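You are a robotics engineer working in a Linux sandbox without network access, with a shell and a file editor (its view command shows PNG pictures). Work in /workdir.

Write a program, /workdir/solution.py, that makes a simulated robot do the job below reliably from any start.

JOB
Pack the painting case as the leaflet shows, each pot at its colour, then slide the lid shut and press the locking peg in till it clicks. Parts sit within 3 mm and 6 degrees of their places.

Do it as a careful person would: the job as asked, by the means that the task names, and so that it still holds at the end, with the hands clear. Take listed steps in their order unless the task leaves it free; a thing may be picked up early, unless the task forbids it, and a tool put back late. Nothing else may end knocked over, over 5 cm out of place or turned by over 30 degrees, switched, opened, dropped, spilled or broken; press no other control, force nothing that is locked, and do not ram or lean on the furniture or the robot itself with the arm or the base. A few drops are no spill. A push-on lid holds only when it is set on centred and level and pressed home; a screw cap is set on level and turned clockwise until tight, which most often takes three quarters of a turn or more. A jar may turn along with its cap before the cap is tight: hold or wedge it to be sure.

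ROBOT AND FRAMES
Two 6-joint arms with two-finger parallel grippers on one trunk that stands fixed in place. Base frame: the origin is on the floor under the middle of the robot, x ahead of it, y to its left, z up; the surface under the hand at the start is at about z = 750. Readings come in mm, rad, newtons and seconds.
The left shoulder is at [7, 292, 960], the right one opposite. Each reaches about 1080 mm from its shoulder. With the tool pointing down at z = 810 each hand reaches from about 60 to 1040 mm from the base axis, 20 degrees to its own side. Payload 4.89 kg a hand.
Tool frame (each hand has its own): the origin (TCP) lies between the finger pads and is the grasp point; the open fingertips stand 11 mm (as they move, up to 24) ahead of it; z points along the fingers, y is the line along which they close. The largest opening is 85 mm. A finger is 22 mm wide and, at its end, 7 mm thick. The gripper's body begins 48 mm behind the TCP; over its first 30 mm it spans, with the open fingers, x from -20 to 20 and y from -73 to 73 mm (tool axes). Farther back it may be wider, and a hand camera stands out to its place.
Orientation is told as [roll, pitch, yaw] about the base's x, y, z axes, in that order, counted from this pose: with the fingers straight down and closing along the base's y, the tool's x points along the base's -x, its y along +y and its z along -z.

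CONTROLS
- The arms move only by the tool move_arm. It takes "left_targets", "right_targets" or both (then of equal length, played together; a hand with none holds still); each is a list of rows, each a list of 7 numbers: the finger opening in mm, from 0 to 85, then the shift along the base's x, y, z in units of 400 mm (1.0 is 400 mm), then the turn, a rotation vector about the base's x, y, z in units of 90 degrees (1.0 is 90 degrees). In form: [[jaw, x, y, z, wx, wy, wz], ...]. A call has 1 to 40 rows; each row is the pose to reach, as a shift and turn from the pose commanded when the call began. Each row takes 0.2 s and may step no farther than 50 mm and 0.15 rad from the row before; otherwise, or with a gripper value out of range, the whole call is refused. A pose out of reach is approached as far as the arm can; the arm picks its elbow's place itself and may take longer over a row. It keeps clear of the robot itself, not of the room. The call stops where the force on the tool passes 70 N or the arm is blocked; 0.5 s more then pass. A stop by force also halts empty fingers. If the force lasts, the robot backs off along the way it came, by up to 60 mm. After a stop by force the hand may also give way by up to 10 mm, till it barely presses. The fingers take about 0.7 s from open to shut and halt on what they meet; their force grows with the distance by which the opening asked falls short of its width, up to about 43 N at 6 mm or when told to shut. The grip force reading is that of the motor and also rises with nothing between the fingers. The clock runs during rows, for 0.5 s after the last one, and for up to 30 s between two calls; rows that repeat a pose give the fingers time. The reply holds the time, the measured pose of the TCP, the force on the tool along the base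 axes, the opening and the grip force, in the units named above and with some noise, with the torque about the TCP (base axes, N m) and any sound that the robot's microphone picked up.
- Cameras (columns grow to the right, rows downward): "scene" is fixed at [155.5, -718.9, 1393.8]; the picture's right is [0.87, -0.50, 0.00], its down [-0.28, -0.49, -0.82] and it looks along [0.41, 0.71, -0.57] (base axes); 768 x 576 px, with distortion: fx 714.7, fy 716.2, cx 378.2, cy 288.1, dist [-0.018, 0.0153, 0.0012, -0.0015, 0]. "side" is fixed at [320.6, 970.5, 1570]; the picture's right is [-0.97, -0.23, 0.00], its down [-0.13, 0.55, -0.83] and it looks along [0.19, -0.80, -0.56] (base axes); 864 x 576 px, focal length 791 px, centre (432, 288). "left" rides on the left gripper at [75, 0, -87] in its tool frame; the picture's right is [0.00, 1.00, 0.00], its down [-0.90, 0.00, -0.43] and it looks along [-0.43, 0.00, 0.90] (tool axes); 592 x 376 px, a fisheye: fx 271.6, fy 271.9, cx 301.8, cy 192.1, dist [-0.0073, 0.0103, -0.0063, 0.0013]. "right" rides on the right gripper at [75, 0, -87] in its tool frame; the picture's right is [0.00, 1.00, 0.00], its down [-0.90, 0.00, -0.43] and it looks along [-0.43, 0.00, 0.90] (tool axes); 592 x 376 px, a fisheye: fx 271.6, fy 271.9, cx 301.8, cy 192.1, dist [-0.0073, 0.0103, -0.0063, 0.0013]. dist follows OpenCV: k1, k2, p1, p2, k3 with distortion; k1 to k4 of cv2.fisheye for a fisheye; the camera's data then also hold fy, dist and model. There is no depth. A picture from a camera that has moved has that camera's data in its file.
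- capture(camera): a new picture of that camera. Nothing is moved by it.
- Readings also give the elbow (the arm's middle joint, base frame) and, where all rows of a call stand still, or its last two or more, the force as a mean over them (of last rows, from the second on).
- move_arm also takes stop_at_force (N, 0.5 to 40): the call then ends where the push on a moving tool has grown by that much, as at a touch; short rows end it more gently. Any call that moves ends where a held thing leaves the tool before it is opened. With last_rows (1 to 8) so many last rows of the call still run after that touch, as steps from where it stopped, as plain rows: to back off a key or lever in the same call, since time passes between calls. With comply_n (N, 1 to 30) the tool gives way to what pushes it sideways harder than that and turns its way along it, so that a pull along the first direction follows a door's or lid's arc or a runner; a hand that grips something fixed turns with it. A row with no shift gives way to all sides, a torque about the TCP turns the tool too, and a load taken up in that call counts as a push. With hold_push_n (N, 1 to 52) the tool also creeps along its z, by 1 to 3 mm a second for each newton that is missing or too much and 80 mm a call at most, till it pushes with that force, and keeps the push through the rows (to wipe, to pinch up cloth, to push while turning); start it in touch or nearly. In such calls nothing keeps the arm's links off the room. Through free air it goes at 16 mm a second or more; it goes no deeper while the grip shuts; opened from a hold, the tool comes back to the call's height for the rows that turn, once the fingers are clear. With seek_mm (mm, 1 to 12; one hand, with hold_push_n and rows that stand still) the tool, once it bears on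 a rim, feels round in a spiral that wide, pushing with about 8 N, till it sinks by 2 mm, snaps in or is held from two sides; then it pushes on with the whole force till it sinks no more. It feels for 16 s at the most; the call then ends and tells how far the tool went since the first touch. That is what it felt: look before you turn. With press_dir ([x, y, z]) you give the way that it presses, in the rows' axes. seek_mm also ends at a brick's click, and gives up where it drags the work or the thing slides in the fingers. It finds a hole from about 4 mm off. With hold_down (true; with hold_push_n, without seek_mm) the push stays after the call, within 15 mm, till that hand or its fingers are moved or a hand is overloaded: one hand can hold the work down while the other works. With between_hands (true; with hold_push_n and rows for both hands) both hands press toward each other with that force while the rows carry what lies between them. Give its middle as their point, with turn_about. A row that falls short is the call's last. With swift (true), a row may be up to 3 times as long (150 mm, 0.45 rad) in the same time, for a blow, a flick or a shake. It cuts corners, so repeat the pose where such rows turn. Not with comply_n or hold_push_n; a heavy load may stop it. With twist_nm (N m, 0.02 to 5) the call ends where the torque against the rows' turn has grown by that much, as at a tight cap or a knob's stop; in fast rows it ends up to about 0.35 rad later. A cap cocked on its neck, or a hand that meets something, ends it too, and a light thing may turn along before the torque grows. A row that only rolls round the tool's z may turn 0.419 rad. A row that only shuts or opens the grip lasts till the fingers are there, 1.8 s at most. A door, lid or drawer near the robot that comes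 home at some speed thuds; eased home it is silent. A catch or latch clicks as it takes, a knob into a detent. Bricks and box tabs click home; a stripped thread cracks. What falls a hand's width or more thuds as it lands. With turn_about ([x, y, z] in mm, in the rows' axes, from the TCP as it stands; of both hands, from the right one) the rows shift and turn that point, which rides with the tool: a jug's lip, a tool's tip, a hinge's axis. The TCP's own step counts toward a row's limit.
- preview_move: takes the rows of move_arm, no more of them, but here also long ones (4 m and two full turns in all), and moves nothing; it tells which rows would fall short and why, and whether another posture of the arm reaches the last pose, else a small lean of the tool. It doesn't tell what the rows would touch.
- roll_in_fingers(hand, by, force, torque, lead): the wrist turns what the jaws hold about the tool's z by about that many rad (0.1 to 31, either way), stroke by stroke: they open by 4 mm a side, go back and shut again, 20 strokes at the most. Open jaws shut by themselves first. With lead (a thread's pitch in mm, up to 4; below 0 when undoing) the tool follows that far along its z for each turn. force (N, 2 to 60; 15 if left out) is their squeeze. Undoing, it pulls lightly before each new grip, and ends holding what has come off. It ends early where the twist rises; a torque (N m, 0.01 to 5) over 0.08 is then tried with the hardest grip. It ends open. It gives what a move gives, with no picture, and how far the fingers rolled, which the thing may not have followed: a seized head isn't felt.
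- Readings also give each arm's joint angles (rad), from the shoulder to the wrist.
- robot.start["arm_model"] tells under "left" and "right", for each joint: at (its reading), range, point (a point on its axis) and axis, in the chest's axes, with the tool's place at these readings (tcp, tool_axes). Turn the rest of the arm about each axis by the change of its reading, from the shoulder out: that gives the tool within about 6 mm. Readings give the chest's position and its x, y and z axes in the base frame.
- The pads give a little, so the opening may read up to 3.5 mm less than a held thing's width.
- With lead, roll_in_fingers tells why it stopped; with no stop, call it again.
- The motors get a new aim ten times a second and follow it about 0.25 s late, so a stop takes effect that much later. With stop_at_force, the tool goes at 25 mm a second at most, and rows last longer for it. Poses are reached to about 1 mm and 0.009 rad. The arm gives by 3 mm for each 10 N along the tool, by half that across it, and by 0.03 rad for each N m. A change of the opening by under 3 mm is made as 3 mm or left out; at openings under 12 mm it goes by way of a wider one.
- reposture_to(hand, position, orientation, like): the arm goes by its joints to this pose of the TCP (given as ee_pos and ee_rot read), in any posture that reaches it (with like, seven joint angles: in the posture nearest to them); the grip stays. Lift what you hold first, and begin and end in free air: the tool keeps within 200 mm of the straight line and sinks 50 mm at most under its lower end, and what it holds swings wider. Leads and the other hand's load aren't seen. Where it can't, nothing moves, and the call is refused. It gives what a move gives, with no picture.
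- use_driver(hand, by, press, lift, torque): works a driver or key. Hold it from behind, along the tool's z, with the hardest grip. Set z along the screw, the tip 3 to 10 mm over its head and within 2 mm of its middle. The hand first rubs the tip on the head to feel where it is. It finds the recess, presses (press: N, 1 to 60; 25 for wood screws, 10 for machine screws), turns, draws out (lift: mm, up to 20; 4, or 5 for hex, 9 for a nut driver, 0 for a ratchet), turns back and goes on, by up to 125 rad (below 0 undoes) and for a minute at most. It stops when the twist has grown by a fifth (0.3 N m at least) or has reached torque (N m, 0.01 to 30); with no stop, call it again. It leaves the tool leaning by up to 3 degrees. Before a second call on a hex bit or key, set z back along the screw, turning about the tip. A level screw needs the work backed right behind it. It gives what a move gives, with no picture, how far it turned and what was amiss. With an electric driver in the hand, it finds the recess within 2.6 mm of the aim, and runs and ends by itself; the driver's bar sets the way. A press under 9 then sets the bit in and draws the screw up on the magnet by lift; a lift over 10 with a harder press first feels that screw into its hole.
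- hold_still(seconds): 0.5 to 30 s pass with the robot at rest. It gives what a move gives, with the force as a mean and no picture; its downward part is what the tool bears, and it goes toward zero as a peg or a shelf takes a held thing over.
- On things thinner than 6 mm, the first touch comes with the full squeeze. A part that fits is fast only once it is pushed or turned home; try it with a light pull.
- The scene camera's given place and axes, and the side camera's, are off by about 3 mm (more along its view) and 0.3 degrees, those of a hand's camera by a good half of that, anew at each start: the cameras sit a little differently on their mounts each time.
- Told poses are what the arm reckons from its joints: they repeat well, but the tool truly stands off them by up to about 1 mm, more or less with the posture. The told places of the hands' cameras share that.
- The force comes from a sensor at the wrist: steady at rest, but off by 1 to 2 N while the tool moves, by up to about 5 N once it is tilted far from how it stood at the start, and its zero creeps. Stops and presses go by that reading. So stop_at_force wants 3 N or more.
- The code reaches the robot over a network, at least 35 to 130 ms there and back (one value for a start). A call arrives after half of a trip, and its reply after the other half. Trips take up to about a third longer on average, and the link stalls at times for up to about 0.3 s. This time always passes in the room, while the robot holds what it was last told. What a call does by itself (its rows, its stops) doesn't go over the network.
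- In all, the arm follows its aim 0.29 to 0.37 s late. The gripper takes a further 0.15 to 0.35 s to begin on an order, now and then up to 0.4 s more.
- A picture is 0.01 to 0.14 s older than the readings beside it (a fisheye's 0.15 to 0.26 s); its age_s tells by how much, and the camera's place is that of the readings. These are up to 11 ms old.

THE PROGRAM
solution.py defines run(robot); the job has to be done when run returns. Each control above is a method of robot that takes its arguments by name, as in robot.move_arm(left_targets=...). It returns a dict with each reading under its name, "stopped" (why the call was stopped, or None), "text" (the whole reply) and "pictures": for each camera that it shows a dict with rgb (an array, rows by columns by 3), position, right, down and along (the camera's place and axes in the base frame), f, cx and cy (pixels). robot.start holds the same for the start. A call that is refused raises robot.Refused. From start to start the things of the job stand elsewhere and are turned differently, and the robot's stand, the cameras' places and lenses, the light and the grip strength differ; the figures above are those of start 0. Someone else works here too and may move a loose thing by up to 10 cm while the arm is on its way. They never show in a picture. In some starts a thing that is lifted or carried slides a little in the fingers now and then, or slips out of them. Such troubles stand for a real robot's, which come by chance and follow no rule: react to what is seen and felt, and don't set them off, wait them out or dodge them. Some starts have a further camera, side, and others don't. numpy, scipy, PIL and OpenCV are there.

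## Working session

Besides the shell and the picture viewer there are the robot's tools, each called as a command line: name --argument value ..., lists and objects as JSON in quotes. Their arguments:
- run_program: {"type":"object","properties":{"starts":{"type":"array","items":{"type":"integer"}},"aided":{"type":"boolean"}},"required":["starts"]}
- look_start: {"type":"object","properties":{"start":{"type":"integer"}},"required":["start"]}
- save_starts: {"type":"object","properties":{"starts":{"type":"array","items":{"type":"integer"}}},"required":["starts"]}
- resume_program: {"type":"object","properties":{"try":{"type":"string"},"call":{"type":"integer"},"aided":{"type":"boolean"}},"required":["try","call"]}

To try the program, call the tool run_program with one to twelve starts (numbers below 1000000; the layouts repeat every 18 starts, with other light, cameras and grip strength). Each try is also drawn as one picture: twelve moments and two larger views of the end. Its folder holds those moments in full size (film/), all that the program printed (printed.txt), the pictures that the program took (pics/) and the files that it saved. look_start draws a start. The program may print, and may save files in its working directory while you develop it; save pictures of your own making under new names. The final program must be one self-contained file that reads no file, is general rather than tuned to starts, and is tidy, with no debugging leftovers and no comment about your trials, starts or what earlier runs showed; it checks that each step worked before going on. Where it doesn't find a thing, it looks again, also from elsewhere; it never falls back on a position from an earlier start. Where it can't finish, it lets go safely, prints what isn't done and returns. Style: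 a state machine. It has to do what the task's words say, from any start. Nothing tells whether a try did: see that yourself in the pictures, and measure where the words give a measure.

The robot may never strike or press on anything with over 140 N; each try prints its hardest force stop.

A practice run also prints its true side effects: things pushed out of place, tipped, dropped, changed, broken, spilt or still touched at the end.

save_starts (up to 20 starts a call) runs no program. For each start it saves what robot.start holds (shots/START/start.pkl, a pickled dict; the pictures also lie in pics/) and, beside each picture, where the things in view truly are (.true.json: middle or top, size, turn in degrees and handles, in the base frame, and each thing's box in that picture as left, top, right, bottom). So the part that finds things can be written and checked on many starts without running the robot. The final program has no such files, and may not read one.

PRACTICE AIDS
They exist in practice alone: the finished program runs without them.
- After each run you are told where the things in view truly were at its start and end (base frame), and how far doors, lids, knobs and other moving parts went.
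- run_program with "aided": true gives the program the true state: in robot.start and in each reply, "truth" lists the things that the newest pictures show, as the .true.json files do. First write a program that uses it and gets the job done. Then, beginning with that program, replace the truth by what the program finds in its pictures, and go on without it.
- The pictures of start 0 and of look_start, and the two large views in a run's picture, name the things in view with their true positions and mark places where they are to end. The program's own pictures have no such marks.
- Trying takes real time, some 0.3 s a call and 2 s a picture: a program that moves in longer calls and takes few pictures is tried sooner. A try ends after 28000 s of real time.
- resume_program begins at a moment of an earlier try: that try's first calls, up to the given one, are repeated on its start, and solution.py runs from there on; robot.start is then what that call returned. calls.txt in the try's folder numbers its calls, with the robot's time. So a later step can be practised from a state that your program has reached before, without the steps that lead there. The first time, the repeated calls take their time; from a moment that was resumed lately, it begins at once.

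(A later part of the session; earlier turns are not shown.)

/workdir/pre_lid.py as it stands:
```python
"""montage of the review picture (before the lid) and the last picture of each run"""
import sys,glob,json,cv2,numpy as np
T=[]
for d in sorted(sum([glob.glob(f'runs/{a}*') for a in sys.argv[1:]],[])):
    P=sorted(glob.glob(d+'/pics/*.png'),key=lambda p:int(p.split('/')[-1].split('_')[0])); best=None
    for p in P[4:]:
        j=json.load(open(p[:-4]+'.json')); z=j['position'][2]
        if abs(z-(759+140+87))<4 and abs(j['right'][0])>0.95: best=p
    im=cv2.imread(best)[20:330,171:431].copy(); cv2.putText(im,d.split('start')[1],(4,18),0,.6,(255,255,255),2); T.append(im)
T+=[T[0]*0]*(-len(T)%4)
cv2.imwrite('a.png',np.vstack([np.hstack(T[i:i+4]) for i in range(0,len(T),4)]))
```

View /workdir/a.png

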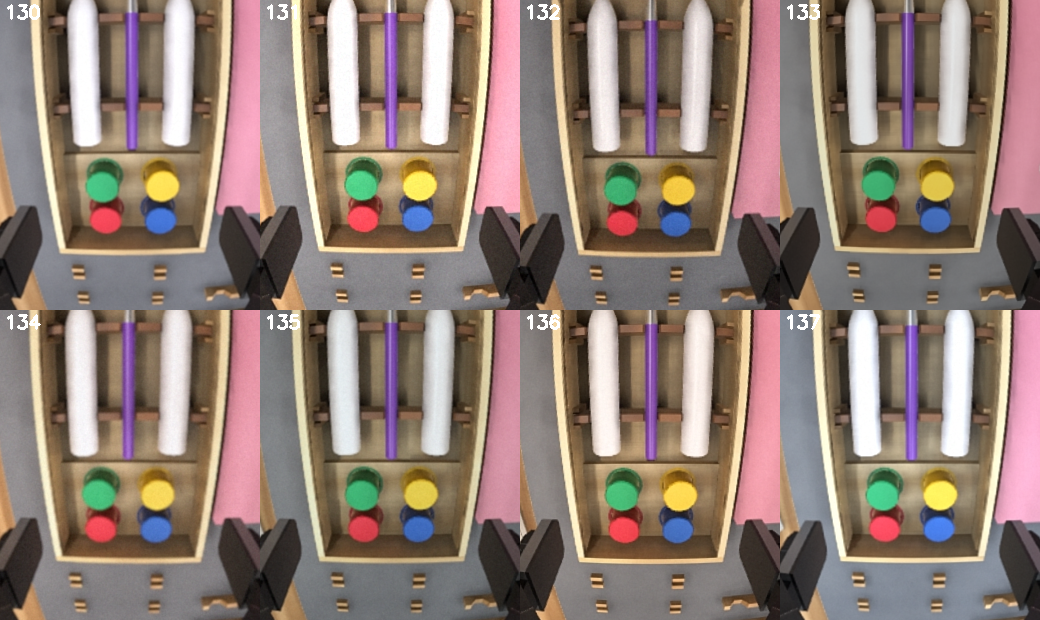

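View /workdir/runs/062_start137/film.png

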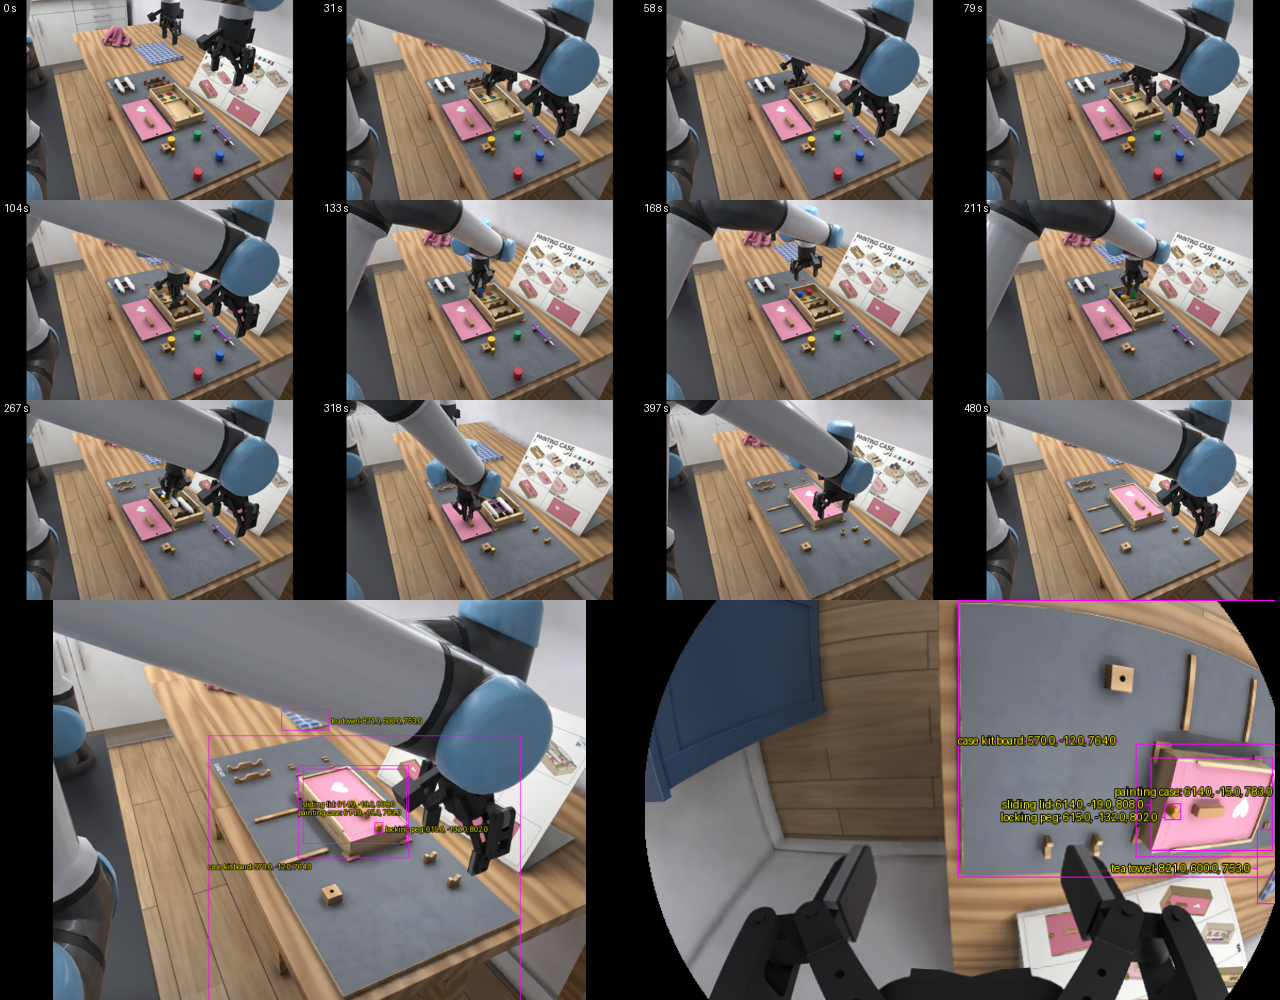

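run_program --starts '[5210,48213,96517,230764,388105,502333,671948,849020]'

```text
start 5210: the program ran to its end; ended at 371 s after 205 calls; force stops 0; side effects: none; picture: runs/063_start5210/film.png
truly, at the start (base frame, mm): notched rib middle [530.0, 225.0, 772.0], turned -90.0 degrees; notched rib middle [530.0, 275.0, 772.0], turned -90.0 degrees; blank candle middle [347.0, 279.0, 778.0], turned 0.0 degrees; blank candle middle [399.0, 279.0, 778.0], turned 0.0 degrees; kit brush middle [585.0, -214.0, 777.0], turned 180.0 degrees; red paint pot middle [392.0, -212.0, 774.0], turned 134.0 degrees; green paint pot middle [501.0, -131.0, 774.0], turned -46.0 degrees; blue paint pot middle [528.0, -287.0, 774.0], turned 93.0 degrees; yellow paint pot middle [396.0, -134.0, 774.0], turned 80.0 degrees; sliding lid middle [370.0, 17.0, 777.0], turned -90.0 degrees; locking peg middle [295.0, -176.0, 766.0], turned 165.0 degrees; painting case middle [515.0, 31.0, 783.0], turned -90.0 degrees; case kit board middle [470.0, 35.0, 764.0], turned -90.0 degrees; case leaflet middle [785.0, 97.0, 883.0], turned -88.0 degrees
truly, at the end (base frame, mm): notched rib middle [515.0, -35.0, 777.0], turned -90.0 degrees; notched rib middle [515.0, 32.0, 777.0], turned -90.0 degrees; blank candle middle [480.0, -5.0, 784.0], turned -180.0 degrees; blank candle middle [550.0, -5.0, 784.0], turned 0.0 degrees; kit brush middle [515.0, -3.0, 785.0], turned -180.0 degrees; red paint pot middle [538.0, 129.0, 779.0], turned 133.0 degrees; green paint pot middle [539.0, 96.0, 779.0], turned -47.0 degrees; blue paint pot middle [490.0, 130.0, 779.0], turned 93.0 degrees; yellow paint pot middle [490.0, 95.0, 779.0], turned 79.0 degrees; sliding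 lid middle [515.0, 30.0, 808.0], turned -90.0 degrees; locking peg middle [515.0, -84.0, 802.0], turned 166.0 degrees; painting case middle [515.0, 33.0, 783.0], turned -90.0 degrees; case kit board middle [470.0, 37.0, 764.0], turned -90.0 degrees; tea towel middle [722.0, 650.0, 753.0], its own corners [[836.0, 817.0, 751.0], [831.0, 815.0, 753.0], [832.0, 808.0, 754.0], [832.0, 804.0, 756.0]], 26% lying open
The case is packed, shut and locked.

start 48213: the program ran to its end; ended at 369 s after 205 calls; force stops 0; side effects: none; picture: runs/063_start48213/film.png
truly, at the start (base frame, mm): notched rib middle [680.0, 175.0, 772.0], turned -90.0 degrees; notched rib middle [680.0, 225.0, 772.0], turned -90.0 degrees; blank candle middle [497.0, 229.0, 778.0], turned 0.0 degrees; blank candle middle [549.0, 229.0, 778.0], turned 0.0 degrees; kit brush middle [735.0, -264.0, 777.0], turned 180.0 degrees; red paint pot middle [578.0, -362.0, 774.0], turned 25.0 degrees; green paint pot middle [690.0, -178.0, 774.0], turned 25.0 degrees; blue paint pot middle [665.0, -275.0, 774.0], turned -90.0 degrees; yellow paint pot middle [636.0, -198.0, 774.0], turned -153.0 degrees; sliding lid middle [520.0, -33.0, 777.0], turned -90.0 degrees; locking peg middle [456.0, -219.0, 775.0], turned -69.0 degrees; painting case middle [665.0, -19.0, 783.0], turned -90.0 degrees; case kit board middle [620.0, -15.0, 764.0], turned -90.0 degrees
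truly, at the end (base frame, mm): notched rib middle [664.0, -85.0, 777.0], turned -90.0 degrees; notched rib middle [665.0, -19.0, 777.0], turned -90.0 degrees; blank candle middle [630.0, -55.0, 784.0], turned 180.0 degrees; blank candle middle [700.0, -56.0, 784.0], turned 0.0 degrees; kit brush middle [664.0, -54.0, 785.0], turned -180.0 degrees; red paint pot middle [689.0, 79.0, 779.0], turned 24.0 degrees; green paint pot middle [688.0, 45.0, 779.0], turned 26.0 degrees; blue paint pot middle [640.0, 79.0, 779.0], turned -90.0 degrees; yellow paint pot middle [641.0, 45.0, 779.0], turned -153.0 degrees; sliding lid middle [664.0, -20.0, 808.0], turned -90.0 degrees; locking peg middle [664.0, -134.0, 802.0], turned -70.0 degrees; painting case middle [664.0, -17.0, 783.0], turned -90.0 degrees; case kit board middle [620.0, -14.0, 764.0], turned -90.0 degrees; tea towel middle [872.0, 600.0, 753.0], its own corners [[986.0, 767.0, 751.0], [981.0, 765.0, 753.0], [982.0, 758.0, 754.0], [982.0, 754.0, 756.0]], 26% lying open
The case is packed, shut and locked.

start 96517: the program ran to its end; ended at 372 s after 213 calls; force stops 0; side effects: none; picture: runs/063_start96517/film.png
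truly, at the start (base frame, mm): notched rib middle [580.0, 175.0, 772.0], turned -90.0 degrees; notched rib middle [580.0, 225.0, 772.0], turned -90.0 degrees; blank candle middle [397.0, 229.0, 778.0], turned 0.0 degrees; blank candle middle [449.0, 229.0, 778.0], turned 0.0 degrees; kit brush middle [635.0, -264.0, 777.0], turned 180.0 degrees; red paint pot middle [458.0, -283.0, 774.0], turned -175.0 degrees; green paint pot middle [545.0, -199.0, 774.0], turned 111.0 degrees; blue paint pot middle [550.0, -296.0, 774.0], turned -38.0 degrees; yellow paint pot middle [432.0, -180.0, 774.0], turned -107.0 degrees; sliding lid middle [389.0, 23.0, 777.0], turned -84.0 degrees; locking peg middle [365.0, -206.0, 775.0], turned 57.0 degrees; painting case middle [565.0, -19.0, 783.0], turned -90.0 degrees; case kit board middle [520.0, -15.0, 764.0], turned -90.0 degrees; case leaflet middle [811.0, -95.0, 883.0], turned -88.0 degrees
truly, at the end (base frame, mm): notched rib middle [564.0, -84.0, 777.0], turned -90.0 degrees; notched rib middle [564.0, -18.0, 777.0], turned -90.0 degrees; blank candle middle [530.0, -54.0, 784.0], turned -180.0 degrees; blank candle middle [599.0, -55.0, 784.0], turned 0.0 degrees; kit brush middle [565.0, -53.0, 785.0], turned -180.0 degrees; red paint pot middle [588.0, 80.0, 779.0], turned -179.0 degrees; green paint pot middle [588.0, 46.0, 779.0], turned 111.0 degrees; blue paint pot middle [540.0, 81.0, 779.0], turned -38.0 degrees; yellow paint pot middle [540.0, 46.0, 779.0], turned -106.0 degrees; sliding lid middle [564.0, -19.0, 808.0], turned -90.0 degrees; locking peg middle [565.0, -133.0, 802.0], turned 57.0 degrees; painting case middle [564.0, -16.0, 783.0], turned -90.0 degrees; case kit board middle [520.0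, -13.0, 764.0], turned -90.0 degrees; tea towel middle [772.0, 600.0, 753.0], its own corners [[886.0, 767.0, 751.0], [881.0, 765.0, 753.0], [882.0, 758.0, 754.0], [882.0, 754.0, 756.0]], 26% lying open; case leaflet middle [811.0, -95.0, 883.0], turned -88.0 degrees
red pot: it is not where it was last seen
The case is packed, shut and locked.

start 230764: the program ran to its end; ended at 368 s after 208 calls; force stops 0; side effects: none; picture: runs/063_start230764/film.png
truly, at the start (base frame, mm): notched rib middle [730.0, 125.0, 772.0], turned -90.0 degrees; notched rib middle [730.0, 175.0, 772.0], turned -90.0 degrees; blank candle middle [547.0, 179.0, 778.0], turned 0.0 degrees; blank candle middle [599.0, 179.0, 778.0], turned 0.0 degrees; kit brush middle [786.0, -314.0, 777.0], turned -180.0 degrees; red paint pot middle [590.0, -327.0, 774.0], turned -164.0 degrees; green paint pot middle [690.0, -241.0, 774.0], turned 51.0 degrees; blue paint pot middle [719.0, -424.0, 774.0], turned 149.0 degrees; yellow paint pot middle [613.0, -238.0, 774.0], turned 16.0 degrees; sliding lid middle [570.0, -83.0, 777.0], turned -90.0 degrees; locking peg middle [491.0, -289.0, 766.0], turned -7.0 degrees; painting case middle [715.0, -69.0, 783.0], turned -90.0 degrees; case kit board middle [670.0, -65.0, 764.0], turned -90.0 degrees
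truly, at the end (base frame, mm): notched rib middle [714.0, -134.0, 777.0], turned -90.0 degrees; notched rib middle [714.0, -68.0, 777.0], turned -90.0 degrees; blank candle middle [679.0, -105.0, 784.0], turned 0.0 degrees; blank candle middle [749.0, -105.0, 784.0], turned 0.0 degrees; kit brush middle [714.0, -102.0, 785.0], turned -180.0 degrees; red paint pot middle [738.0, 30.0, 779.0], turned -167.0 degrees; green paint pot middle [738.0, -4.0, 779.0], turned 52.0 degrees; blue paint pot middle [690.0, 29.0, 779.0], turned 146.0 degrees; yellow paint pot middle [690.0, -4.0, 779.0], turned 15.0 degrees; sliding lid middle [714.0, -70.0, 808.0], turned -90.0 degrees; locking peg middle [714.0, -183.0, 802.0], turned -7.0 degrees; painting case middle [714.0, -66.0, 783.0], turned -90.0 degrees; case kit board middle [670.0, -63.0, 764.0], turned -90.0 degrees; tea towel middle [921.0, 550.0, 753.0], its own corners [[1035.0, 717.0, 751.0], [1031.0, 716.0, 753.0], [1032.0, 709.0, 754.0], [1032.0, 704.0, 756.0]], 26% lying open
The case is packed, shut and locked.

start 388105: the program ran to its end; ended at 395 s after 208 calls; force stops 0; side effects: none; picture: runs/063_start388105/film.png
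truly, at the start (base frame, mm): notched rib middle [630.0, 275.0, 772.0], turned -90.0 degrees; notched rib middle [630.0, 325.0, 772.0], turned -90.0 degrees; blank candle middle [447.0, 329.0, 778.0], turned 0.0 degrees; blank candle middle [499.0, 329.0, 778.0], turned 0.0 degrees; kit brush middle [685.0, -164.0, 777.0], turned 180.0 degrees; red paint pot middle [567.0, -273.0, 774.0], turned 31.0 degrees; green paint pot middle [603.0, -82.0, 774.0], turned 117.0 degrees; blue paint pot middle [607.0, -196.0, 774.0], turned 42.0 degrees; yellow paint pot middle [528.0, -154.0, 774.0], turned 107.0 degrees; sliding lid middle [470.0, 67.0, 777.0], turned -90.0 degrees; locking peg middle [408.0, -163.0, 775.0], turned 27.0 degrees; painting case middle [615.0, 81.0, 783.0], turned -90.0 degrees; case kit board middle [570.0, 85.0, 764.0], turned -90.0 degrees; case leaflet middle [876.0, 25.0, 883.0], turned -97.0 degrees
truly, at the end (base frame, mm): notched rib middle [614.0, 16.0, 777.0], turned -90.0 degrees; notched rib middle [614.0, 82.0, 777.0], turned -90.0 degrees; blank candle middle [580.0, 46.0, 784.0], turned -180.0 degrees; blank candle middle [649.0, 45.0, 784.0], turned 0.0 degrees; kit brush middle [614.0, 49.0, 785.0], turned -180.0 degrees; red paint pot middle [638.0, 180.0, 779.0], turned 34.0 degrees; green paint pot middle [638.0, 147.0, 779.0], turned 117.0 degrees; blue paint pot middle [590.0, 181.0, 779.0], turned 34.0 degrees; yellow paint pot middle [590.0, 146.0, 779.0], turned 106.0 degrees; sliding lid middle [614.0, 80.0, 808.0], turned -90.0 degrees; locking peg middle [614.0, -33.0, 802.0], turned 27.0 degrees; painting case middle [614.0, 84.0, 783.0], turned -90.0 degrees; case kit board middle [570.0, 87.0, 764.0],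 turned -90.0 degrees; tea towel middle [822.0, 700.0, 753.0], its own corners [[936.0, 867.0, 751.0], [931.0, 865.0, 753.0], [932.0, 858.0, 754.0], [932.0, 854.0, 756.0]], 26% lying open
The case is packed, shut and locked.

start 502333: the program ran to its end; ended at 386 s after 207 calls; force stops 0; side effects: none; picture: runs/063_start502333/film.png
truly, at the start (base frame, mm): notched rib middle [630.0, 275.0, 772.0], turned -90.0 degrees; notched rib middle [630.0, 325.0, 772.0], turned -90.0 degrees; blank candle middle [447.0, 329.0, 778.0], turned 0.0 degrees; blank candle middle [499.0, 329.0, 778.0], turned 0.0 degrees; kit brush middle [685.0, -164.0, 777.0], turned 180.0 degrees; red paint pot middle [567.0, -273.0, 774.0], turned 31.0 degrees; green paint pot middle [603.0, -82.0, 774.0], turned 117.0 degrees; blue paint pot middle [607.0, -196.0, 774.0], turned 42.0 degrees; yellow paint pot middle [528.0, -154.0, 774.0], turned 107.0 degrees; sliding lid middle [470.0, 67.0, 777.0], turned -90.0 degrees; locking peg middle [408.0, -163.0, 775.0], turned 27.0 degrees; case leaflet middle [876.0, 25.0, 883.0], turned -97.0 degrees; painting case middle [615.0, 81.0, 783.0], turned -90.0 degrees; case kit board middle [570.0, 85.0, 764.0], turned -90.0 degrees; lantern hood middle [870.0, 300.0, 1435.0], turned -90.0 degrees
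truly, at the end (base frame, mm): notched rib middle [614.0, 14.0, 777.0], turned -90.0 degrees; notched rib middle [614.0, 80.0, 777.0], turned -90.0 degrees; blank candle middle [580.0, 43.0, 784.0], turned -180.0 degrees; blank candle middle [649.0, 43.0, 784.0], turned 0.0 degrees; kit brush middle [614.0, 45.0, 785.0], turned -180.0 degrees; red paint pot middle [638.0, 178.0, 779.0], turned 31.0 degrees; green paint pot middle [638.0, 144.0, 779.0], turned 118.0 degrees; blue paint pot middle [590.0, 177.0, 779.0], turned 41.0 degrees; yellow paint pot middle [590.0, 144.0, 779.0], turned 106.0 degrees; sliding lid middle [614.0, 79.0, 808.0], turned -90.0 degrees; locking peg middle [614.0, -35.0, 802.0], turned 29.0 degrees; painting case middle [614.0, 82.0, 783.0], turned -90.0 degrees; case kit board middle [570.0, 85.0, 764.0], turned -90.0 degrees; tea towel middle [822.0, 700.0, 753.0], its own corners [[936.0, 867.0, 751.0], [931.0, 865.0, 753.0], [932.0, 858.0, 754.0], [932.0, 854.0, 756.0]], 26% lying open
The case is packed, shut and locked.

start 671948: the program ran to its end; ended at 405 s after 219 calls; force stops 0; side effects: none; picture: runs/063_start671948/film.png
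truly, at the start (base frame, mm): notched rib middle [530.0, 225.0, 772.0], turned -90.0 degrees; notched rib middle [530.0, 275.0, 772.0], turned -90.0 degrees; blank candle middle [347.0, 279.0, 778.0], turned 0.0 degrees; blank candle middle [399.0, 279.0, 778.0], turned 0.0 degrees; kit brush middle [585.0, -214.0, 777.0], turned -180.0 degrees; red paint pot middle [392.0, -212.0, 774.0], turned 134.0 degrees; green paint pot middle [501.0, -131.0, 774.0], turned -46.0 degrees; blue paint pot middle [528.0, -287.0, 774.0], turned 93.0 degrees; yellow paint pot middle [396.0, -134.0, 774.0], turned 80.0 degrees; sliding lid middle [370.0, 17.0, 777.0], turned -90.0 degrees; locking peg middle [295.0, -176.0, 766.0], turned 165.0 degrees; case leaflet middle [785.0, 97.0, 883.0], turned -88.0 degrees; painting case middle [515.0, 31.0, 783.0], turned -90.0 degrees
truly, at the end (base frame, mm): notched rib middle [515.0, -35.0, 777.0], turned -90.0 degrees; notched rib middle [515.0, 31.0, 777.0], turned -90.0 degrees; blank candle middle [480.0, -6.0, 784.0], turned -180.0 degrees; blank candle middle [550.0, -6.0, 784.0], turned 0.0 degrees; kit brush middle [515.0, -4.0, 785.0], turned -180.0 degrees; red paint pot middle [538.0, 129.0, 779.0], turned 133.0 degrees; green paint pot middle [538.0, 95.0, 779.0], turned -46.0 degrees; blue paint pot middle [490.0, 129.0, 779.0], turned 93.0 degrees; yellow paint pot middle [491.0, 95.0, 779.0], turned 80.0 degrees; sliding lid middle [515.0, 30.0, 808.0], turned -90.0 degrees; locking peg middle [515.0, -84.0, 802.0], turned 165.0 degrees; painting case middle [515.0, 33.0, 783.0], turned -90.0 degrees; case kit board middle [470.0, 36.0, 764.0], turned -90.0 degrees; tea towel middle [721.0, 650.0, 753.0], its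 own corners [[835.0, 817.0, 751.0], [831.0, 815.0, 753.0], [832.0, 809.0, 754.0], [832.0, 804.0, 756.0]], 26% lying open
red pot: it is not where it was last seen
The case is packed, shut and locked.

start 849020: the program ran to its end; ended at 386 s after 213 calls; force stops 0; side effects: none; picture: runs/063_start849020/film.png
truly, at the start (base frame, mm): notched rib middle [680.0, 225.0, 772.0], turned -90.0 degrees; notched rib middle [680.0, 275.0, 772.0], turned -90.0 degrees; blank candle middle [497.0, 279.0, 778.0], turned 0.0 degrees; blank candle middle [549.0, 279.0, 778.0], turned 0.0 degrees; kit brush middle [735.0, -214.0, 777.0], turned 180.0 degrees; red paint pot middle [641.0, -285.0, 774.0], turned 45.0 degrees; green paint pot middle [680.0, -143.0, 774.0], turned 174.0 degrees; blue paint pot middle [665.0, -225.0, 774.0], turned -90.0 degrees; yellow paint pot middle [536.0, -141.0, 774.0], turned -23.0 degrees; sliding lid middle [520.0, 17.0, 777.0], turned -90.0 degrees; locking peg middle [470.0, -184.0, 775.0], turned 162.0 degrees; painting case middle [665.0, 31.0, 783.0], turned -90.0 degrees; case kit board middle [620.0, 35.0, 764.0], turned -90.0 degrees; case leaflet middle [928.0, 18.0, 883.0], turned -88.0 degrees
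truly, at the end (base frame, mm): notched rib middle [664.0, -35.0, 777.0], turned -90.0 degrees; notched rib middle [664.0, 31.0, 777.0], turned -90.0 degrees; blank candle middle [629.0, -6.0, 784.0], turned 180.0 degrees; blank candle middle [699.0, -6.0, 784.0], turned 0.0 degrees; kit brush middle [664.0, -4.0, 785.0], turned 180.0 degrees; red paint pot middle [688.0, 129.0, 779.0], turned 45.0 degrees; green paint pot middle [687.0, 94.0, 779.0], turned 171.0 degrees; blue paint pot middle [640.0, 128.0, 779.0], turned -89.0 degrees; yellow paint pot middle [640.0, 95.0, 779.0], turned -23.0 degrees; sliding lid middle [664.0, 29.0, 808.0], turned -90.0 degrees; locking peg middle [664.0, -84.0, 802.0], turned 164.0 degrees; painting case middle [664.0, 33.0, 783.0], turned -90.0 degrees; case kit board middle [620.0, 36.0, 764.0], turned -90.0 degrees; tea towel middle [872.0, 650.0, 753.0], its own corners [[986.0, 817.0, 751.0], [981.0, 815.0, 753.0], [982.0, 808.0, 754.0], [982.0, 804.0, 756.0]], 26% lying open
green pot: it is not where it was last seen
The case is packed, shut and locked.
```

```bash
cd /workdir && python3 pre_lid.py 063; tail -12 runs/063_start5210/calls.txt | cut -c1-220; grep -c -i -E "snap|click" runs/06[23]_*/calls.txt
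```

```text
194 353.3 s move_arm
195 353.4 s capture
196 355.1 s move_arm
197 357.6 s move_arm
198 360.7 s move_arm
199 362.4 s move_arm
200 363.7 s move_arm
201 365.5 s move_arm
202 365.5 s capture
203 366.5 s move_arm
204 369.8 s move_arm
205 370.7 s move_arm
runs/062_start130/calls.txt:0
runs/062_start131/calls.txt:0
runs/062_start132/calls.txt:0
runs/062_start133/calls.txt:0
runs/062_start134/calls.txt:0
runs/062_start135/calls.txt:0
runs/062_start136/calls.txt:0
runs/062_start137/calls.txt:0
runs/063_start230764/calls.txt:0
runs/063_start388105/calls.txt:0
runs/063_start48213/calls.txt:0
runs/063_start502333/calls.txt:0
runs/063_start5210/calls.txt:0
runs/063_start671948/calls.txt:0
runs/063_start849020/calls.txt:0
runs/063_start96517/calls.txt:0
```

View /workdir/a.png

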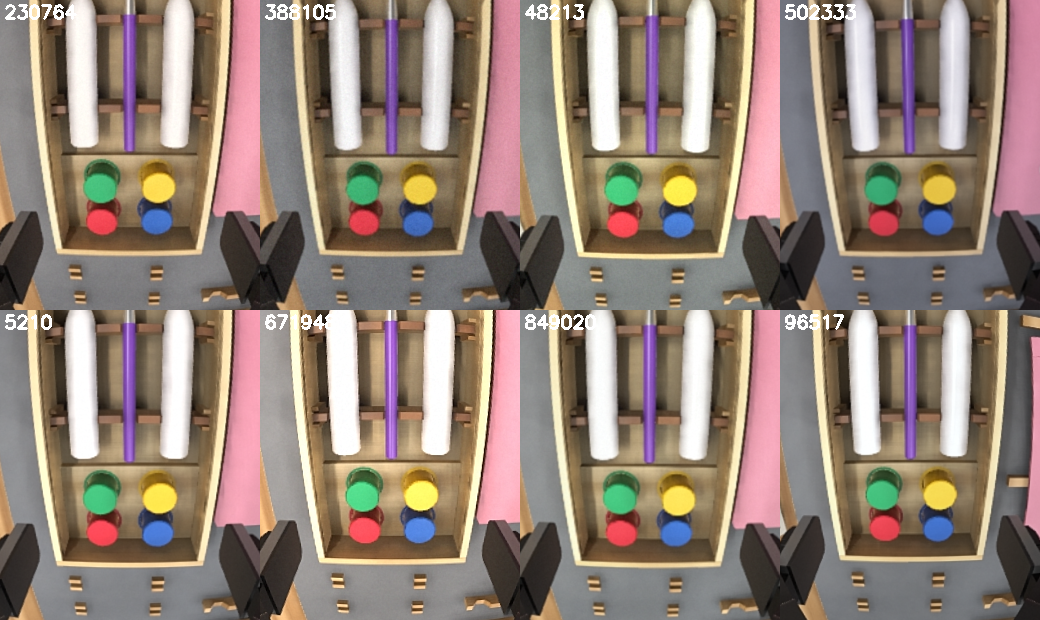

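run_program --starts '[138,139,141,142,143,144,146,147]'

```text
start 138: the program ran to its end; ended at 417 s after 216 calls; force stops 0; side effects: none; picture: runs/064_start138/film.png
truly, at the start (base frame, mm): notched rib middle [630.0, 225.0, 772.0], turned -90.0 degrees; notched rib middle [630.0, 275.0, 772.0], turned -90.0 degrees; blank candle middle [447.0, 279.0, 778.0], turned 0.0 degrees; blank candle middle [499.0, 279.0, 778.0], turned 0.0 degrees; kit brush middle [685.0, -214.0, 777.0], turned 180.0 degrees; red paint pot middle [591.0, -303.0, 774.0], turned 139.0 degrees; green paint pot middle [642.0, -128.0, 774.0], turned 73.0 degrees; blue paint pot middle [723.0, -229.0, 774.0], turned 16.0 degrees; yellow paint pot middle [550.0, -155.0, 774.0], turned -90.0 degrees; sliding lid middle [470.0, 17.0, 777.0], turned -90.0 degrees; locking peg middle [470.0, -170.0, 777.0], turned -90.0 degrees; painting case middle [615.0, 31.0, 783.0], turned -90.0 degrees; case kit board middle [570.0, 35.0, 764.0], turned -90.0 degrees; case leaflet middle [891.0, -28.0, 883.0], turned -94.0 degrees
truly, at the end (base frame, mm): notched rib middle [615.0, -35.0, 777.0], turned -90.0 degrees; notched rib middle [615.0, 32.0, 777.0], turned -90.0 degrees; blank candle middle [581.0, -5.0, 784.0], turned -180.0 degrees; blank candle middle [650.0, -5.0, 784.0], turned 0.0 degrees; kit brush middle [615.0, -3.0, 785.0], turned -180.0 degrees; red paint pot middle [638.0, 130.0, 779.0], turned 139.0 degrees; green paint pot middle [639.0, 96.0, 779.0], turned 74.0 degrees; blue paint pot middle [590.0, 130.0, 779.0], turned -13.0 degrees; yellow paint pot middle [590.0, 96.0, 779.0], turned -90.0 degrees; sliding lid middle [615.0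, 30.0, 808.0], turned -90.0 degrees; locking peg middle [615.0, -83.0, 802.0], turned -90.0 degrees; painting case middle [615.0, 34.0, 783.0], turned -90.0 degrees; case kit board middle [570.0, 37.0, 764.0], turned -90.0 degrees; tea towel middle [822.0, 650.0, 753.0], its own corners [[936.0, 817.0, 751.0], [931.0, 815.0, 753.0], [932.0, 808.0, 754.0], [932.0, 804.0, 756.0]], 26% lying open
The case is packed, shut and locked.

start 139: the program ran to its end; ended at 362 s after 205 calls; force stops 0; side effects: none; picture: runs/064_start139/film.png
truly, at the start (base frame, mm): notched rib middle [580.0, 75.0, 772.0], turned -90.0 degrees; notched rib middle [580.0, 125.0, 772.0], turned -90.0 degrees; blank candle middle [397.0, 129.0, 778.0], turned 0.0 degrees; blank candle middle [449.0, 129.0, 778.0], turned 0.0 degrees; kit brush middle [636.0, -364.0, 777.0], turned -180.0 degrees; red paint pot middle [454.0, -360.0, 774.0], turned -144.0 degrees; green paint pot middle [578.0, -331.0, 774.0], turned 144.0 degrees; blue paint pot middle [531.0, -462.0, 774.0], turned -108.0 degrees; yellow paint pot middle [505.0, -333.0, 774.0], turned 171.0 degrees; sliding lid middle [420.0, -133.0, 777.0], turned -90.0 degrees; locking peg middle [414.0, -296.0, 775.0], turned 14.0 degrees; painting case middle [565.0, -119.0, 783.0], turned -90.0 degrees; case kit board middle [520.0, -115.0, 764.0], turned -90.0 degrees; case leaflet middle [837.0, -166.0, 883.0], turned -97.0 degrees
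truly, at the end (base frame, mm): notched rib middle [564.0, -184.0, 777.0], turned -90.0 degrees; notched rib middle [564.0, -118.0, 777.0], turned -90.0 degrees; blank candle middle [529.0, -154.0, 784.0], turned 180.0 degrees; blank candle middle [599.0, -154.0, 784.0], turned 0.0 degrees; kit brush middle [564.0, -152.0, 785.0], turned 180.0 degrees; red paint pot middle [588.0, -20.0, 779.0], turned -144.0 degrees; green paint pot middle [588.0, -53.0, 779.0], turned 145.0 degrees; blue paint pot middle [540.0, -19.0, 779.0], turned -108.0 degrees; yellow paint pot middle [540.0, -53.0, 779.0], turned 171.0 degrees; sliding lid middle [564.0, -119.0, 808.0], turned -90.0 degrees; locking peg middle [565.0, -232.0, 802.0], turned 14.0 degrees; painting case middle [564.0, -115.0, 783.0], turned -90.0 degrees; case kit board middle [520.0, -112.0, 764.0], turned -90.0 degrees; tea towel middle [771.0, 500.0, 753.0], its own corners [[886.0, 667.0, 751.0], [881.0, 665.0, 753.0], [882.0, 659.0, 754.0], [882.0, 654.0, 756.0]], 26% lying open
The case is packed, shut and locked.

start 141: the program ran to its end; ended at 388 s after 206 calls; force stops 0; side effects: none; picture: runs/064_start141/film.png
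truly, at the start (base frame, mm): notched rib middle [680.0, 225.0, 772.0], turned -90.0 degrees; notched rib middle [680.0, 275.0, 772.0], turned -90.0 degrees; blank candle middle [497.0, 279.0, 778.0], turned 0.0 degrees; blank candle middle [549.0, 279.0, 778.0], turned 0.0 degrees; kit brush middle [735.0, -214.0, 777.0], turned 180.0 degrees; red paint pot middle [565.0, -300.0, 774.0], turned 65.0 degrees; green paint pot middle [665.0, -155.0, 774.0], turned -90.0 degrees; blue paint pot middle [653.0, -258.0, 774.0], turned -112.0 degrees; yellow paint pot middle [619.0, -175.0, 774.0], turned -136.0 degrees; sliding lid middle [520.0, 17.0, 777.0], turned -90.0 degrees; locking peg middle [454.0, -201.0, 775.0], turned 89.0 degrees; case leaflet middle [922.0, 135.0, 883.0], turned -88.0 degrees; painting case middle [665.0, 31.0, 783.0], turned -90.0 degrees; case kit board middle [620.0, 35.0, 764.0], turned -90.0 degrees; lantern hood middle [920.0, 250.0, 1435.0], turned -90.0 degrees
truly, at the end (base frame, mm): notched rib middle [665.0, -34.0, 777.0], turned -90.0 degrees; notched rib middle [665.0, 32.0, 777.0], turned -90.0 degrees; blank candle middle [631.0, -5.0, 784.0], turned -180.0 degrees; blank candle middle [700.0, -5.0, 784.0], turned 0.0 degrees; kit brush middle [665.0, -3.0, 785.0], turned -180.0 degrees; red paint pot middle [689.0, 129.0, 779.0], turned 65.0 degrees; green paint pot middle [689.0, 96.0, 779.0], turned -90.0 degrees; blue paint pot middle [641.0, 130.0, 779.0], turned -102.0 degrees; yellow paint pot middle [641.0, 96.0, 779.0], turned -125.0 degrees; sliding lid middle [664.0, 30.0, 808.0], turned -90.0 degrees; locking peg middle [665.0, -83.0, 802.0], turned 88.0 degrees; painting case middle [665.0, 34.0, 783.0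], turned -90.0 degrees; case kit board middle [621.0, 37.0, 764.0], turned -90.0 degrees; case leaflet middle [922.0, 135.0, 883.0], turned -88.0 degrees; tea towel middle [872.0, 650.0, 753.0], its own corners [[986.0, 817.0, 751.0], [981.0, 815.0, 753.0], [982.0, 808.0, 754.0], [982.0, 804.0, 756.0]], 26% lying open
The case is packed, shut and locked.

start 142: the program ran to its end; ended at 384 s after 207 calls; force stops 0; side effects: none; picture: runs/064_start142/film.png
truly, at the start (base frame, mm): notched rib middle [630.0, 75.0, 772.0], turned -90.0 degrees; notched rib middle [630.0, 125.0, 772.0], turned -90.0 degrees; blank candle middle [447.0, 129.0, 778.0], turned 0.0 degrees; blank candle middle [499.0, 129.0, 778.0], turned 0.0 degrees; kit brush middle [686.0, -364.0, 777.0], turned -180.0 degrees; red paint pot middle [491.0, -416.0, 774.0], turned 13.0 degrees; green paint pot middle [598.0, -323.0, 774.0], turned 134.0 degrees; blue paint pot middle [587.0, -451.0, 774.0], turned 89.0 degrees; yellow paint pot middle [502.0, -265.0, 774.0], turned 26.0 degrees; sliding lid middle [455.0, -90.0, 777.0], turned 90.0 degrees; locking peg middle [451.0, -284.0, 775.0], turned -147.0 degrees; painting case middle [615.0, -119.0, 783.0], turned -90.0 degrees; case kit board middle [570.0, -115.0, 764.0], turned -90.0 degrees; case leaflet middle [880.0, -147.0, 883.0], turned -94.0 degrees
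truly, at the end (base frame, mm): notched rib middle [615.0, -184.0, 777.0], turned -90.0 degrees; notched rib middle [615.0, -118.0, 777.0], turned -90.0 degrees; blank candle middle [581.0, -154.0, 784.0], turned -180.0 degrees; blank candle middle [650.0, -154.0, 784.0], turned 0.0 degrees; kit brush middle [615.0, -153.0, 785.0], turned -180.0 degrees; red paint pot middle [639.0, -20.0, 779.0], turned 13.0 degrees; green paint pot middle [639.0, -54.0, 779.0], turned 134.0 degrees; blue paint pot middle [591.0, -20.0, 779.0], turned 89.0 degrees; yellow paint pot middle [591.0, -54.0, 779.0], turned 27.0 degrees; sliding lid middle [614.0, -119.0, 808.0], turned -90.0 degrees; locking peg middle [615.0, -233.0, 802.0], turned -147.0 degrees; painting case middle [615.0, -116.0, 783.0], turned -90.0 degrees; case kit board middle [570.0, -113.0, 764.0], turned -90.0 degrees; tea towel middle [821.0, 500.0, 753.0], its own corners [[936.0, 667.0, 751.0], [931.0, 665.0, 753.0], [932.0, 659.0, 754.0], [932.0, 654.0, 756.0]], 26% lying open
The case is packed, shut and locked.

start 143: the program ran to its end; ended at 394 s after 217 calls; force stops 0; side effects: none; picture: runs/064_start143/film.png
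truly, at the start (base frame, mm): notched rib middle [630.0, 175.0, 772.0], turned -90.0 degrees; notched rib middle [630.0, 225.0, 772.0], turned -90.0 degrees; blank candle middle [447.0, 229.0, 778.0], turned 0.0 degrees; blank candle middle [499.0, 229.0, 778.0], turned 0.0 degrees; kit brush middle [685.0, -264.0, 777.0], turned 180.0 degrees; red paint pot middle [528.0, -340.0, 774.0], turned -108.0 degrees; green paint pot middle [623.0, -175.0, 774.0], turned 51.0 degrees; blue paint pot middle [650.0, -361.0, 774.0], turned 174.0 degrees; yellow paint pot middle [570.0, -225.0, 774.0], turned 137.0 degrees; sliding lid middle [470.0, -33.0, 777.0], turned -90.0 degrees; locking peg middle [503.0, -241.0, 775.0], turned 79.0 degrees; painting case middle [615.0, -19.0, 783.0], turned -90.0 degrees; case kit board middle [570.0, -15.0, 764.0], turned -90.0 degrees; case leaflet middle [863.0, -96.0, 883.0], turned -91.0 degrees
truly, at the end (base frame, mm): notched rib middle [615.0, -85.0, 777.0], turned -90.0 degrees; notched rib middle [614.0, -19.0, 777.0], turned -90.0 degrees; blank candle middle [580.0, -55.0, 784.0], turned -180.0 degrees; blank candle middle [650.0, -55.0, 784.0], turned 0.0 degrees; kit brush middle [615.0, -53.0, 785.0], turned -180.0 degrees; red paint pot middle [638.0, 79.0, 779.0], turned -105.0 degrees; green paint pot middle [639.0, 45.0, 779.0], turned 51.0 degrees; blue paint pot middle [591.0, 80.0, 779.0], turned 174.0 degrees; yellow paint pot middle [590.0, 44.0, 779.0], turned 137.0 degrees; sliding lid middle [615.0, -21.0, 808.0], turned -90.0 degrees; locking peg middle [615.0, -134.0, 802.0], turned 79.0 degrees; painting case middle [615.0, -17.0, 783.0], turned -90.0 degrees; case kit board middle [570.0, -14.0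, 764.0], turned -90.0 degrees; tea towel middle [822.0, 600.0, 753.0], its own corners [[936.0, 767.0, 751.0], [931.0, 765.0, 753.0], [932.0, 758.0, 754.0], [932.0, 754.0, 756.0]], 26% lying open; case leaflet middle [863.0, -96.0, 883.0], turned -91.0 degrees
red pot: the fingers did not close on it
The case is packed, shut and locked.

start 144: the program ran to its end; ended at 384 s after 214 calls; force stops 0; side effects: none; picture: runs/064_start144/film.png
truly, at the start (base frame, mm): notched rib middle [680.0, 125.0, 772.0], turned -90.0 degrees; notched rib middle [680.0, 175.0, 772.0], turned -90.0 degrees; blank candle middle [497.0, 179.0, 778.0], turned 0.0 degrees; blank candle middle [549.0, 179.0, 778.0], turned 0.0 degrees; kit brush middle [735.0, -314.0, 777.0], turned 180.0 degrees; red paint pot middle [556.0, -358.0, 774.0], turned 57.0 degrees; green paint pot middle [607.0, -299.0, 774.0], turned 102.0 degrees; blue paint pot middle [657.0, -366.0, 774.0], turned 55.0 degrees; yellow paint pot middle [568.0, -241.0, 774.0], turned -89.0 degrees; sliding lid middle [520.0, -83.0, 777.0], turned -90.0 degrees; locking peg middle [485.0, -259.0, 775.0], turned 177.0 degrees; painting case middle [665.0, -69.0, 783.0], turned -90.0 degrees; case kit board middle [620.0, -65.0, 764.0], turned -90.0 degrees
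truly, at the end (base frame, mm): notched rib middle [664.0, -135.0, 777.0], turned -90.0 degrees; notched rib middle [664.0, -69.0, 777.0], turned -90.0 degrees; blank candle middle [630.0, -105.0, 784.0], turned -180.0 degrees; blank candle middle [699.0, -106.0, 784.0], turned -1.0 degrees; kit brush middle [664.0, -103.0, 785.0], turned -180.0 degrees; red paint pot middle [688.0, 29.0, 779.0], turned 97.0 degrees; green paint pot middle [688.0, -4.0, 779.0], turned 102.0 degrees; blue paint pot middle [640.0, 30.0, 779.0], turned 55.0 degrees; yellow paint pot middle [640.0, -4.0, 779.0], turned -90.0 degrees; sliding lid middle [664.0, -70.0, 808.0], turned -90.0 degrees; locking peg middle [664.0, -184.0, 802.0], turned 171.0 degrees; painting case middle [664.0, -67.0, 783.0], turned -90.0 degrees; case kit board middle [620.0, -64.0, 764.0], turned -90.0 degrees; tea towel middle [872.0, 550.0, 753.0], its own corners [[986.0, 717.0, 751.0], [981.0, 715.0, 753.0], [982.0, 708.0, 754.0], [982.0, 704.0, 756.0]], 26% lying open
red pot: it is not where it was last seen
The case is packed, shut and locked.

start 146: the program ran to its end; ended at 375 s after 205 calls; force stops 0; side effects: none; picture: runs/064_start146/film.png
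truly, at the start (base frame, mm): notched rib middle [580.0, 125.0, 772.0], turned -90.0 degrees; notched rib middle [580.0, 175.0, 772.0], turned -90.0 degrees; blank candle middle [397.0, 179.0, 778.0], turned 0.0 degrees; blank candle middle [449.0, 179.0, 778.0], turned 0.0 degrees; kit brush middle [636.0, -314.0, 777.0], turned -180.0 degrees; red paint pot middle [546.0, -410.0, 774.0], turned 34.0 degrees; green paint pot middle [597.0, -257.0, 774.0], turned 46.0 degrees; blue paint pot middle [585.0, -334.0, 774.0], turned -12.0 degrees; yellow paint pot middle [533.0, -291.0, 774.0], turned 77.0 degrees; sliding lid middle [420.0, -83.0, 777.0], turned -90.0 degrees; locking peg middle [454.0, -316.0, 775.0], turned 39.0 degrees; painting case middle [565.0, -69.0, 783.0], turned -90.0 degrees; case kit board middle [520.0, -65.0, 764.0], turned -90.0 degrees; case leaflet middle [849.0, -52.0, 883.0], turned -80.0 degrees
truly, at the end (base frame, mm): notched rib middle [565.0, -134.0, 777.0], turned -90.0 degrees; notched rib middle [565.0, -68.0, 777.0], turned -90.0 degrees; blank candle middle [530.0, -104.0, 784.0], turned -180.0 degrees; blank candle middle [600.0, -105.0, 784.0], turned 0.0 degrees; kit brush middle [565.0, -102.0, 785.0], turned -180.0 degrees; red paint pot middle [588.0, 30.0, 779.0], turned 34.0 degrees; green paint pot middle [589.0, -4.0, 779.0], turned 85.0 degrees; blue paint pot middle [541.0, 30.0, 779.0], turned -12.0 degrees; yellow paint pot middle [541.0, -4.0, 779.0], turned 77.0 degrees; sliding lid middle [564.0, -69.0, 808.0], turned -90.0 degrees; locking peg middle [565.0, -183.0, 802.0], turned 37.0 degrees; painting case middle [564.0, -66.0, 783.0], turned -90.0 degrees; case kit board middle [520.0, -63.0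, 764.0], turned -90.0 degrees; tea towel middle [771.0, 550.0, 753.0], its own corners [[885.0, 717.0, 751.0], [881.0, 715.0, 753.0], [882.0, 709.0, 754.0], [882.0, 704.0, 756.0]], 26% lying open
The case is packed, shut and locked.

start 147: the program ran to its end; ended at 402 s after 213 calls; force stops 0; side effects: none; picture: runs/064_start147/film.png
truly, at the start (base frame, mm): notched rib middle [730.0, 175.0, 772.0], turned -90.0 degrees; notched rib middle [730.0, 225.0, 772.0], turned -90.0 degrees; blank candle middle [547.0, 229.0, 778.0], turned 0.0 degrees; blank candle middle [599.0, 229.0, 778.0], turned 0.0 degrees; kit brush middle [786.0, -264.0, 777.0], turned -180.0 degrees; red paint pot middle [656.0, -291.0, 774.0], turned 165.0 degrees; green paint pot middle [698.0, -180.0, 774.0], turned 142.0 degrees; blue paint pot middle [715.0, -275.0, 774.0], turned -90.0 degrees; yellow paint pot middle [647.0, -246.0, 774.0], turned 98.0 degrees; sliding lid middle [570.0, -33.0, 777.0], turned -90.0 degrees; locking peg middle [586.0, -186.0, 775.0], turned 17.0 degrees; case kit board middle [670.0, -15.0, 764.0], turned -90.0 degrees; painting case middle [715.0, -19.0, 783.0], turned -90.0 degrees
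truly, at the end (base frame, mm): notched rib middle [715.0, -85.0, 777.0], turned -90.0 degrees; notched rib middle [715.0, -19.0, 777.0], turned -90.0 degrees; blank candle middle [681.0, -56.0, 784.0], turned -180.0 degrees; blank candle middle [751.0, -55.0, 784.0], turned 0.0 degrees; kit brush middle [715.0, -53.0, 785.0], turned -180.0 degrees; red paint pot middle [739.0, 79.0, 779.0], turned 165.0 degrees; green paint pot middle [739.0, 45.0, 779.0], turned 144.0 degrees; blue paint pot middle [691.0, 79.0, 779.0], turned -90.0 degrees; yellow paint pot middle [691.0, 45.0, 779.0], turned 99.0 degrees; sliding lid middle [714.0, -20.0, 808.0], turned -90.0 degrees; locking peg middle [715.0, -134.0, 802.0], turned 15.0 degrees; painting case middle [715.0, -16.0, 783.0], turned -90.0 degrees; case kit board middle [671.0, -13.0, 764.0], turned -90.0 degrees; tea towel middle [921.0, 600.0, 753.0], its own corners [[1035.0, 767.0, 751.0], [1031.0, 766.0, 753.0], [1032.0, 759.0, 754.0], [1032.0, 754.0, 756.0]], 26% lying open
The case is packed, shut and locked.
```

```bash
cd /workdir && python3 pre_lid.py 064; cmp solution.py main.py && cmp solution.py runs/064_start143/solution.py && echo same; grep -n -E "open\(|pickle|truth|import " solution.py; python3 -m pyflakes solution.py; ls runs/064_start143/pics | tr '\n' ' '; python3 -c "
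from PIL import Image
for i in range(4): print(Image.open(f'leaf{i}.png').size)"
```

```text
same
19:import contextlib
20:import functools
21:import itertools
22:from dataclasses import dataclass
24:import cv2
25:import numpy as np
26:from scipy.spatial import ConvexHull, KDTree
27:from scipy.spatial.transform import Rotation
000_left.json 000_left.png 000_right.json 000_right.png 000_scene.json 000_scene.png 000_side.json 000_side.png 004_right.json 004_right.png 006_right.json 006_right.png 009_right.json 009_right.png 011_right.json 011_right.png 014_right.json 014_right.png 018_left.json 018_left.png 020_left.json 020_left.png 023_left.json 023_left.png 025_left.json 025_left.png 028_left.json 028_left.png 030_left.json 030_left.png 033_left.json 033_left.png 040_left.json 040_left.png 049_left.json 049_left.png 051_left.json 051_left.png 054_left.json 054_left.png 061_left.json 061_left.png 070_left.json 070_left.png 074_right.json 074_right.png 076_right.json 076_right.png 082_right.json 082_right.png 090_right.json 090_right.png 092_right.json 092_right.png 095_right.json 095_right.png 102_right.json 102_right.png 105_right.json 105_right.png 107_right.json 107_right.png 113_right.json 113_right.png 120_right.json 120_right.png 122_right.json 122_right.png 124_right.json 124_right.png 127_right.json 127_right.png 133_right.json 133_right.png 139_right.json 139_right.png 142_right.json 142_right.png 144_right.json 144_right.png 150_right.json 150_right.png 156_right.json 156_right.png 160_left.json 160_left.png 162_left.json 162_left.png 168_left.json 168_left.png 176_left.json 176_left.png 178_left.json 178_left.png 180_left.json 180_left.png 186_left.json 186_left.png 193_left.json 193_left.png 197_right.json 197_right.png 199_right.json 199_right.png 204_right.json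 204_right.png 211_right.json 211_right.png 213_right.json 213_right.png 215_right.json 215_right.png 217_right.json 217_right.png 223_right.json 223_right.png 234_right.json 234_right.png 237_right.json 237_right.png 240_right.json 240_right.png 245_right.json 245_right.png 253_right.json 253_right.png (880, 672)
(880, 672)
(880, 672)
(880, 672)
python3.13: No module named pyflakes
```

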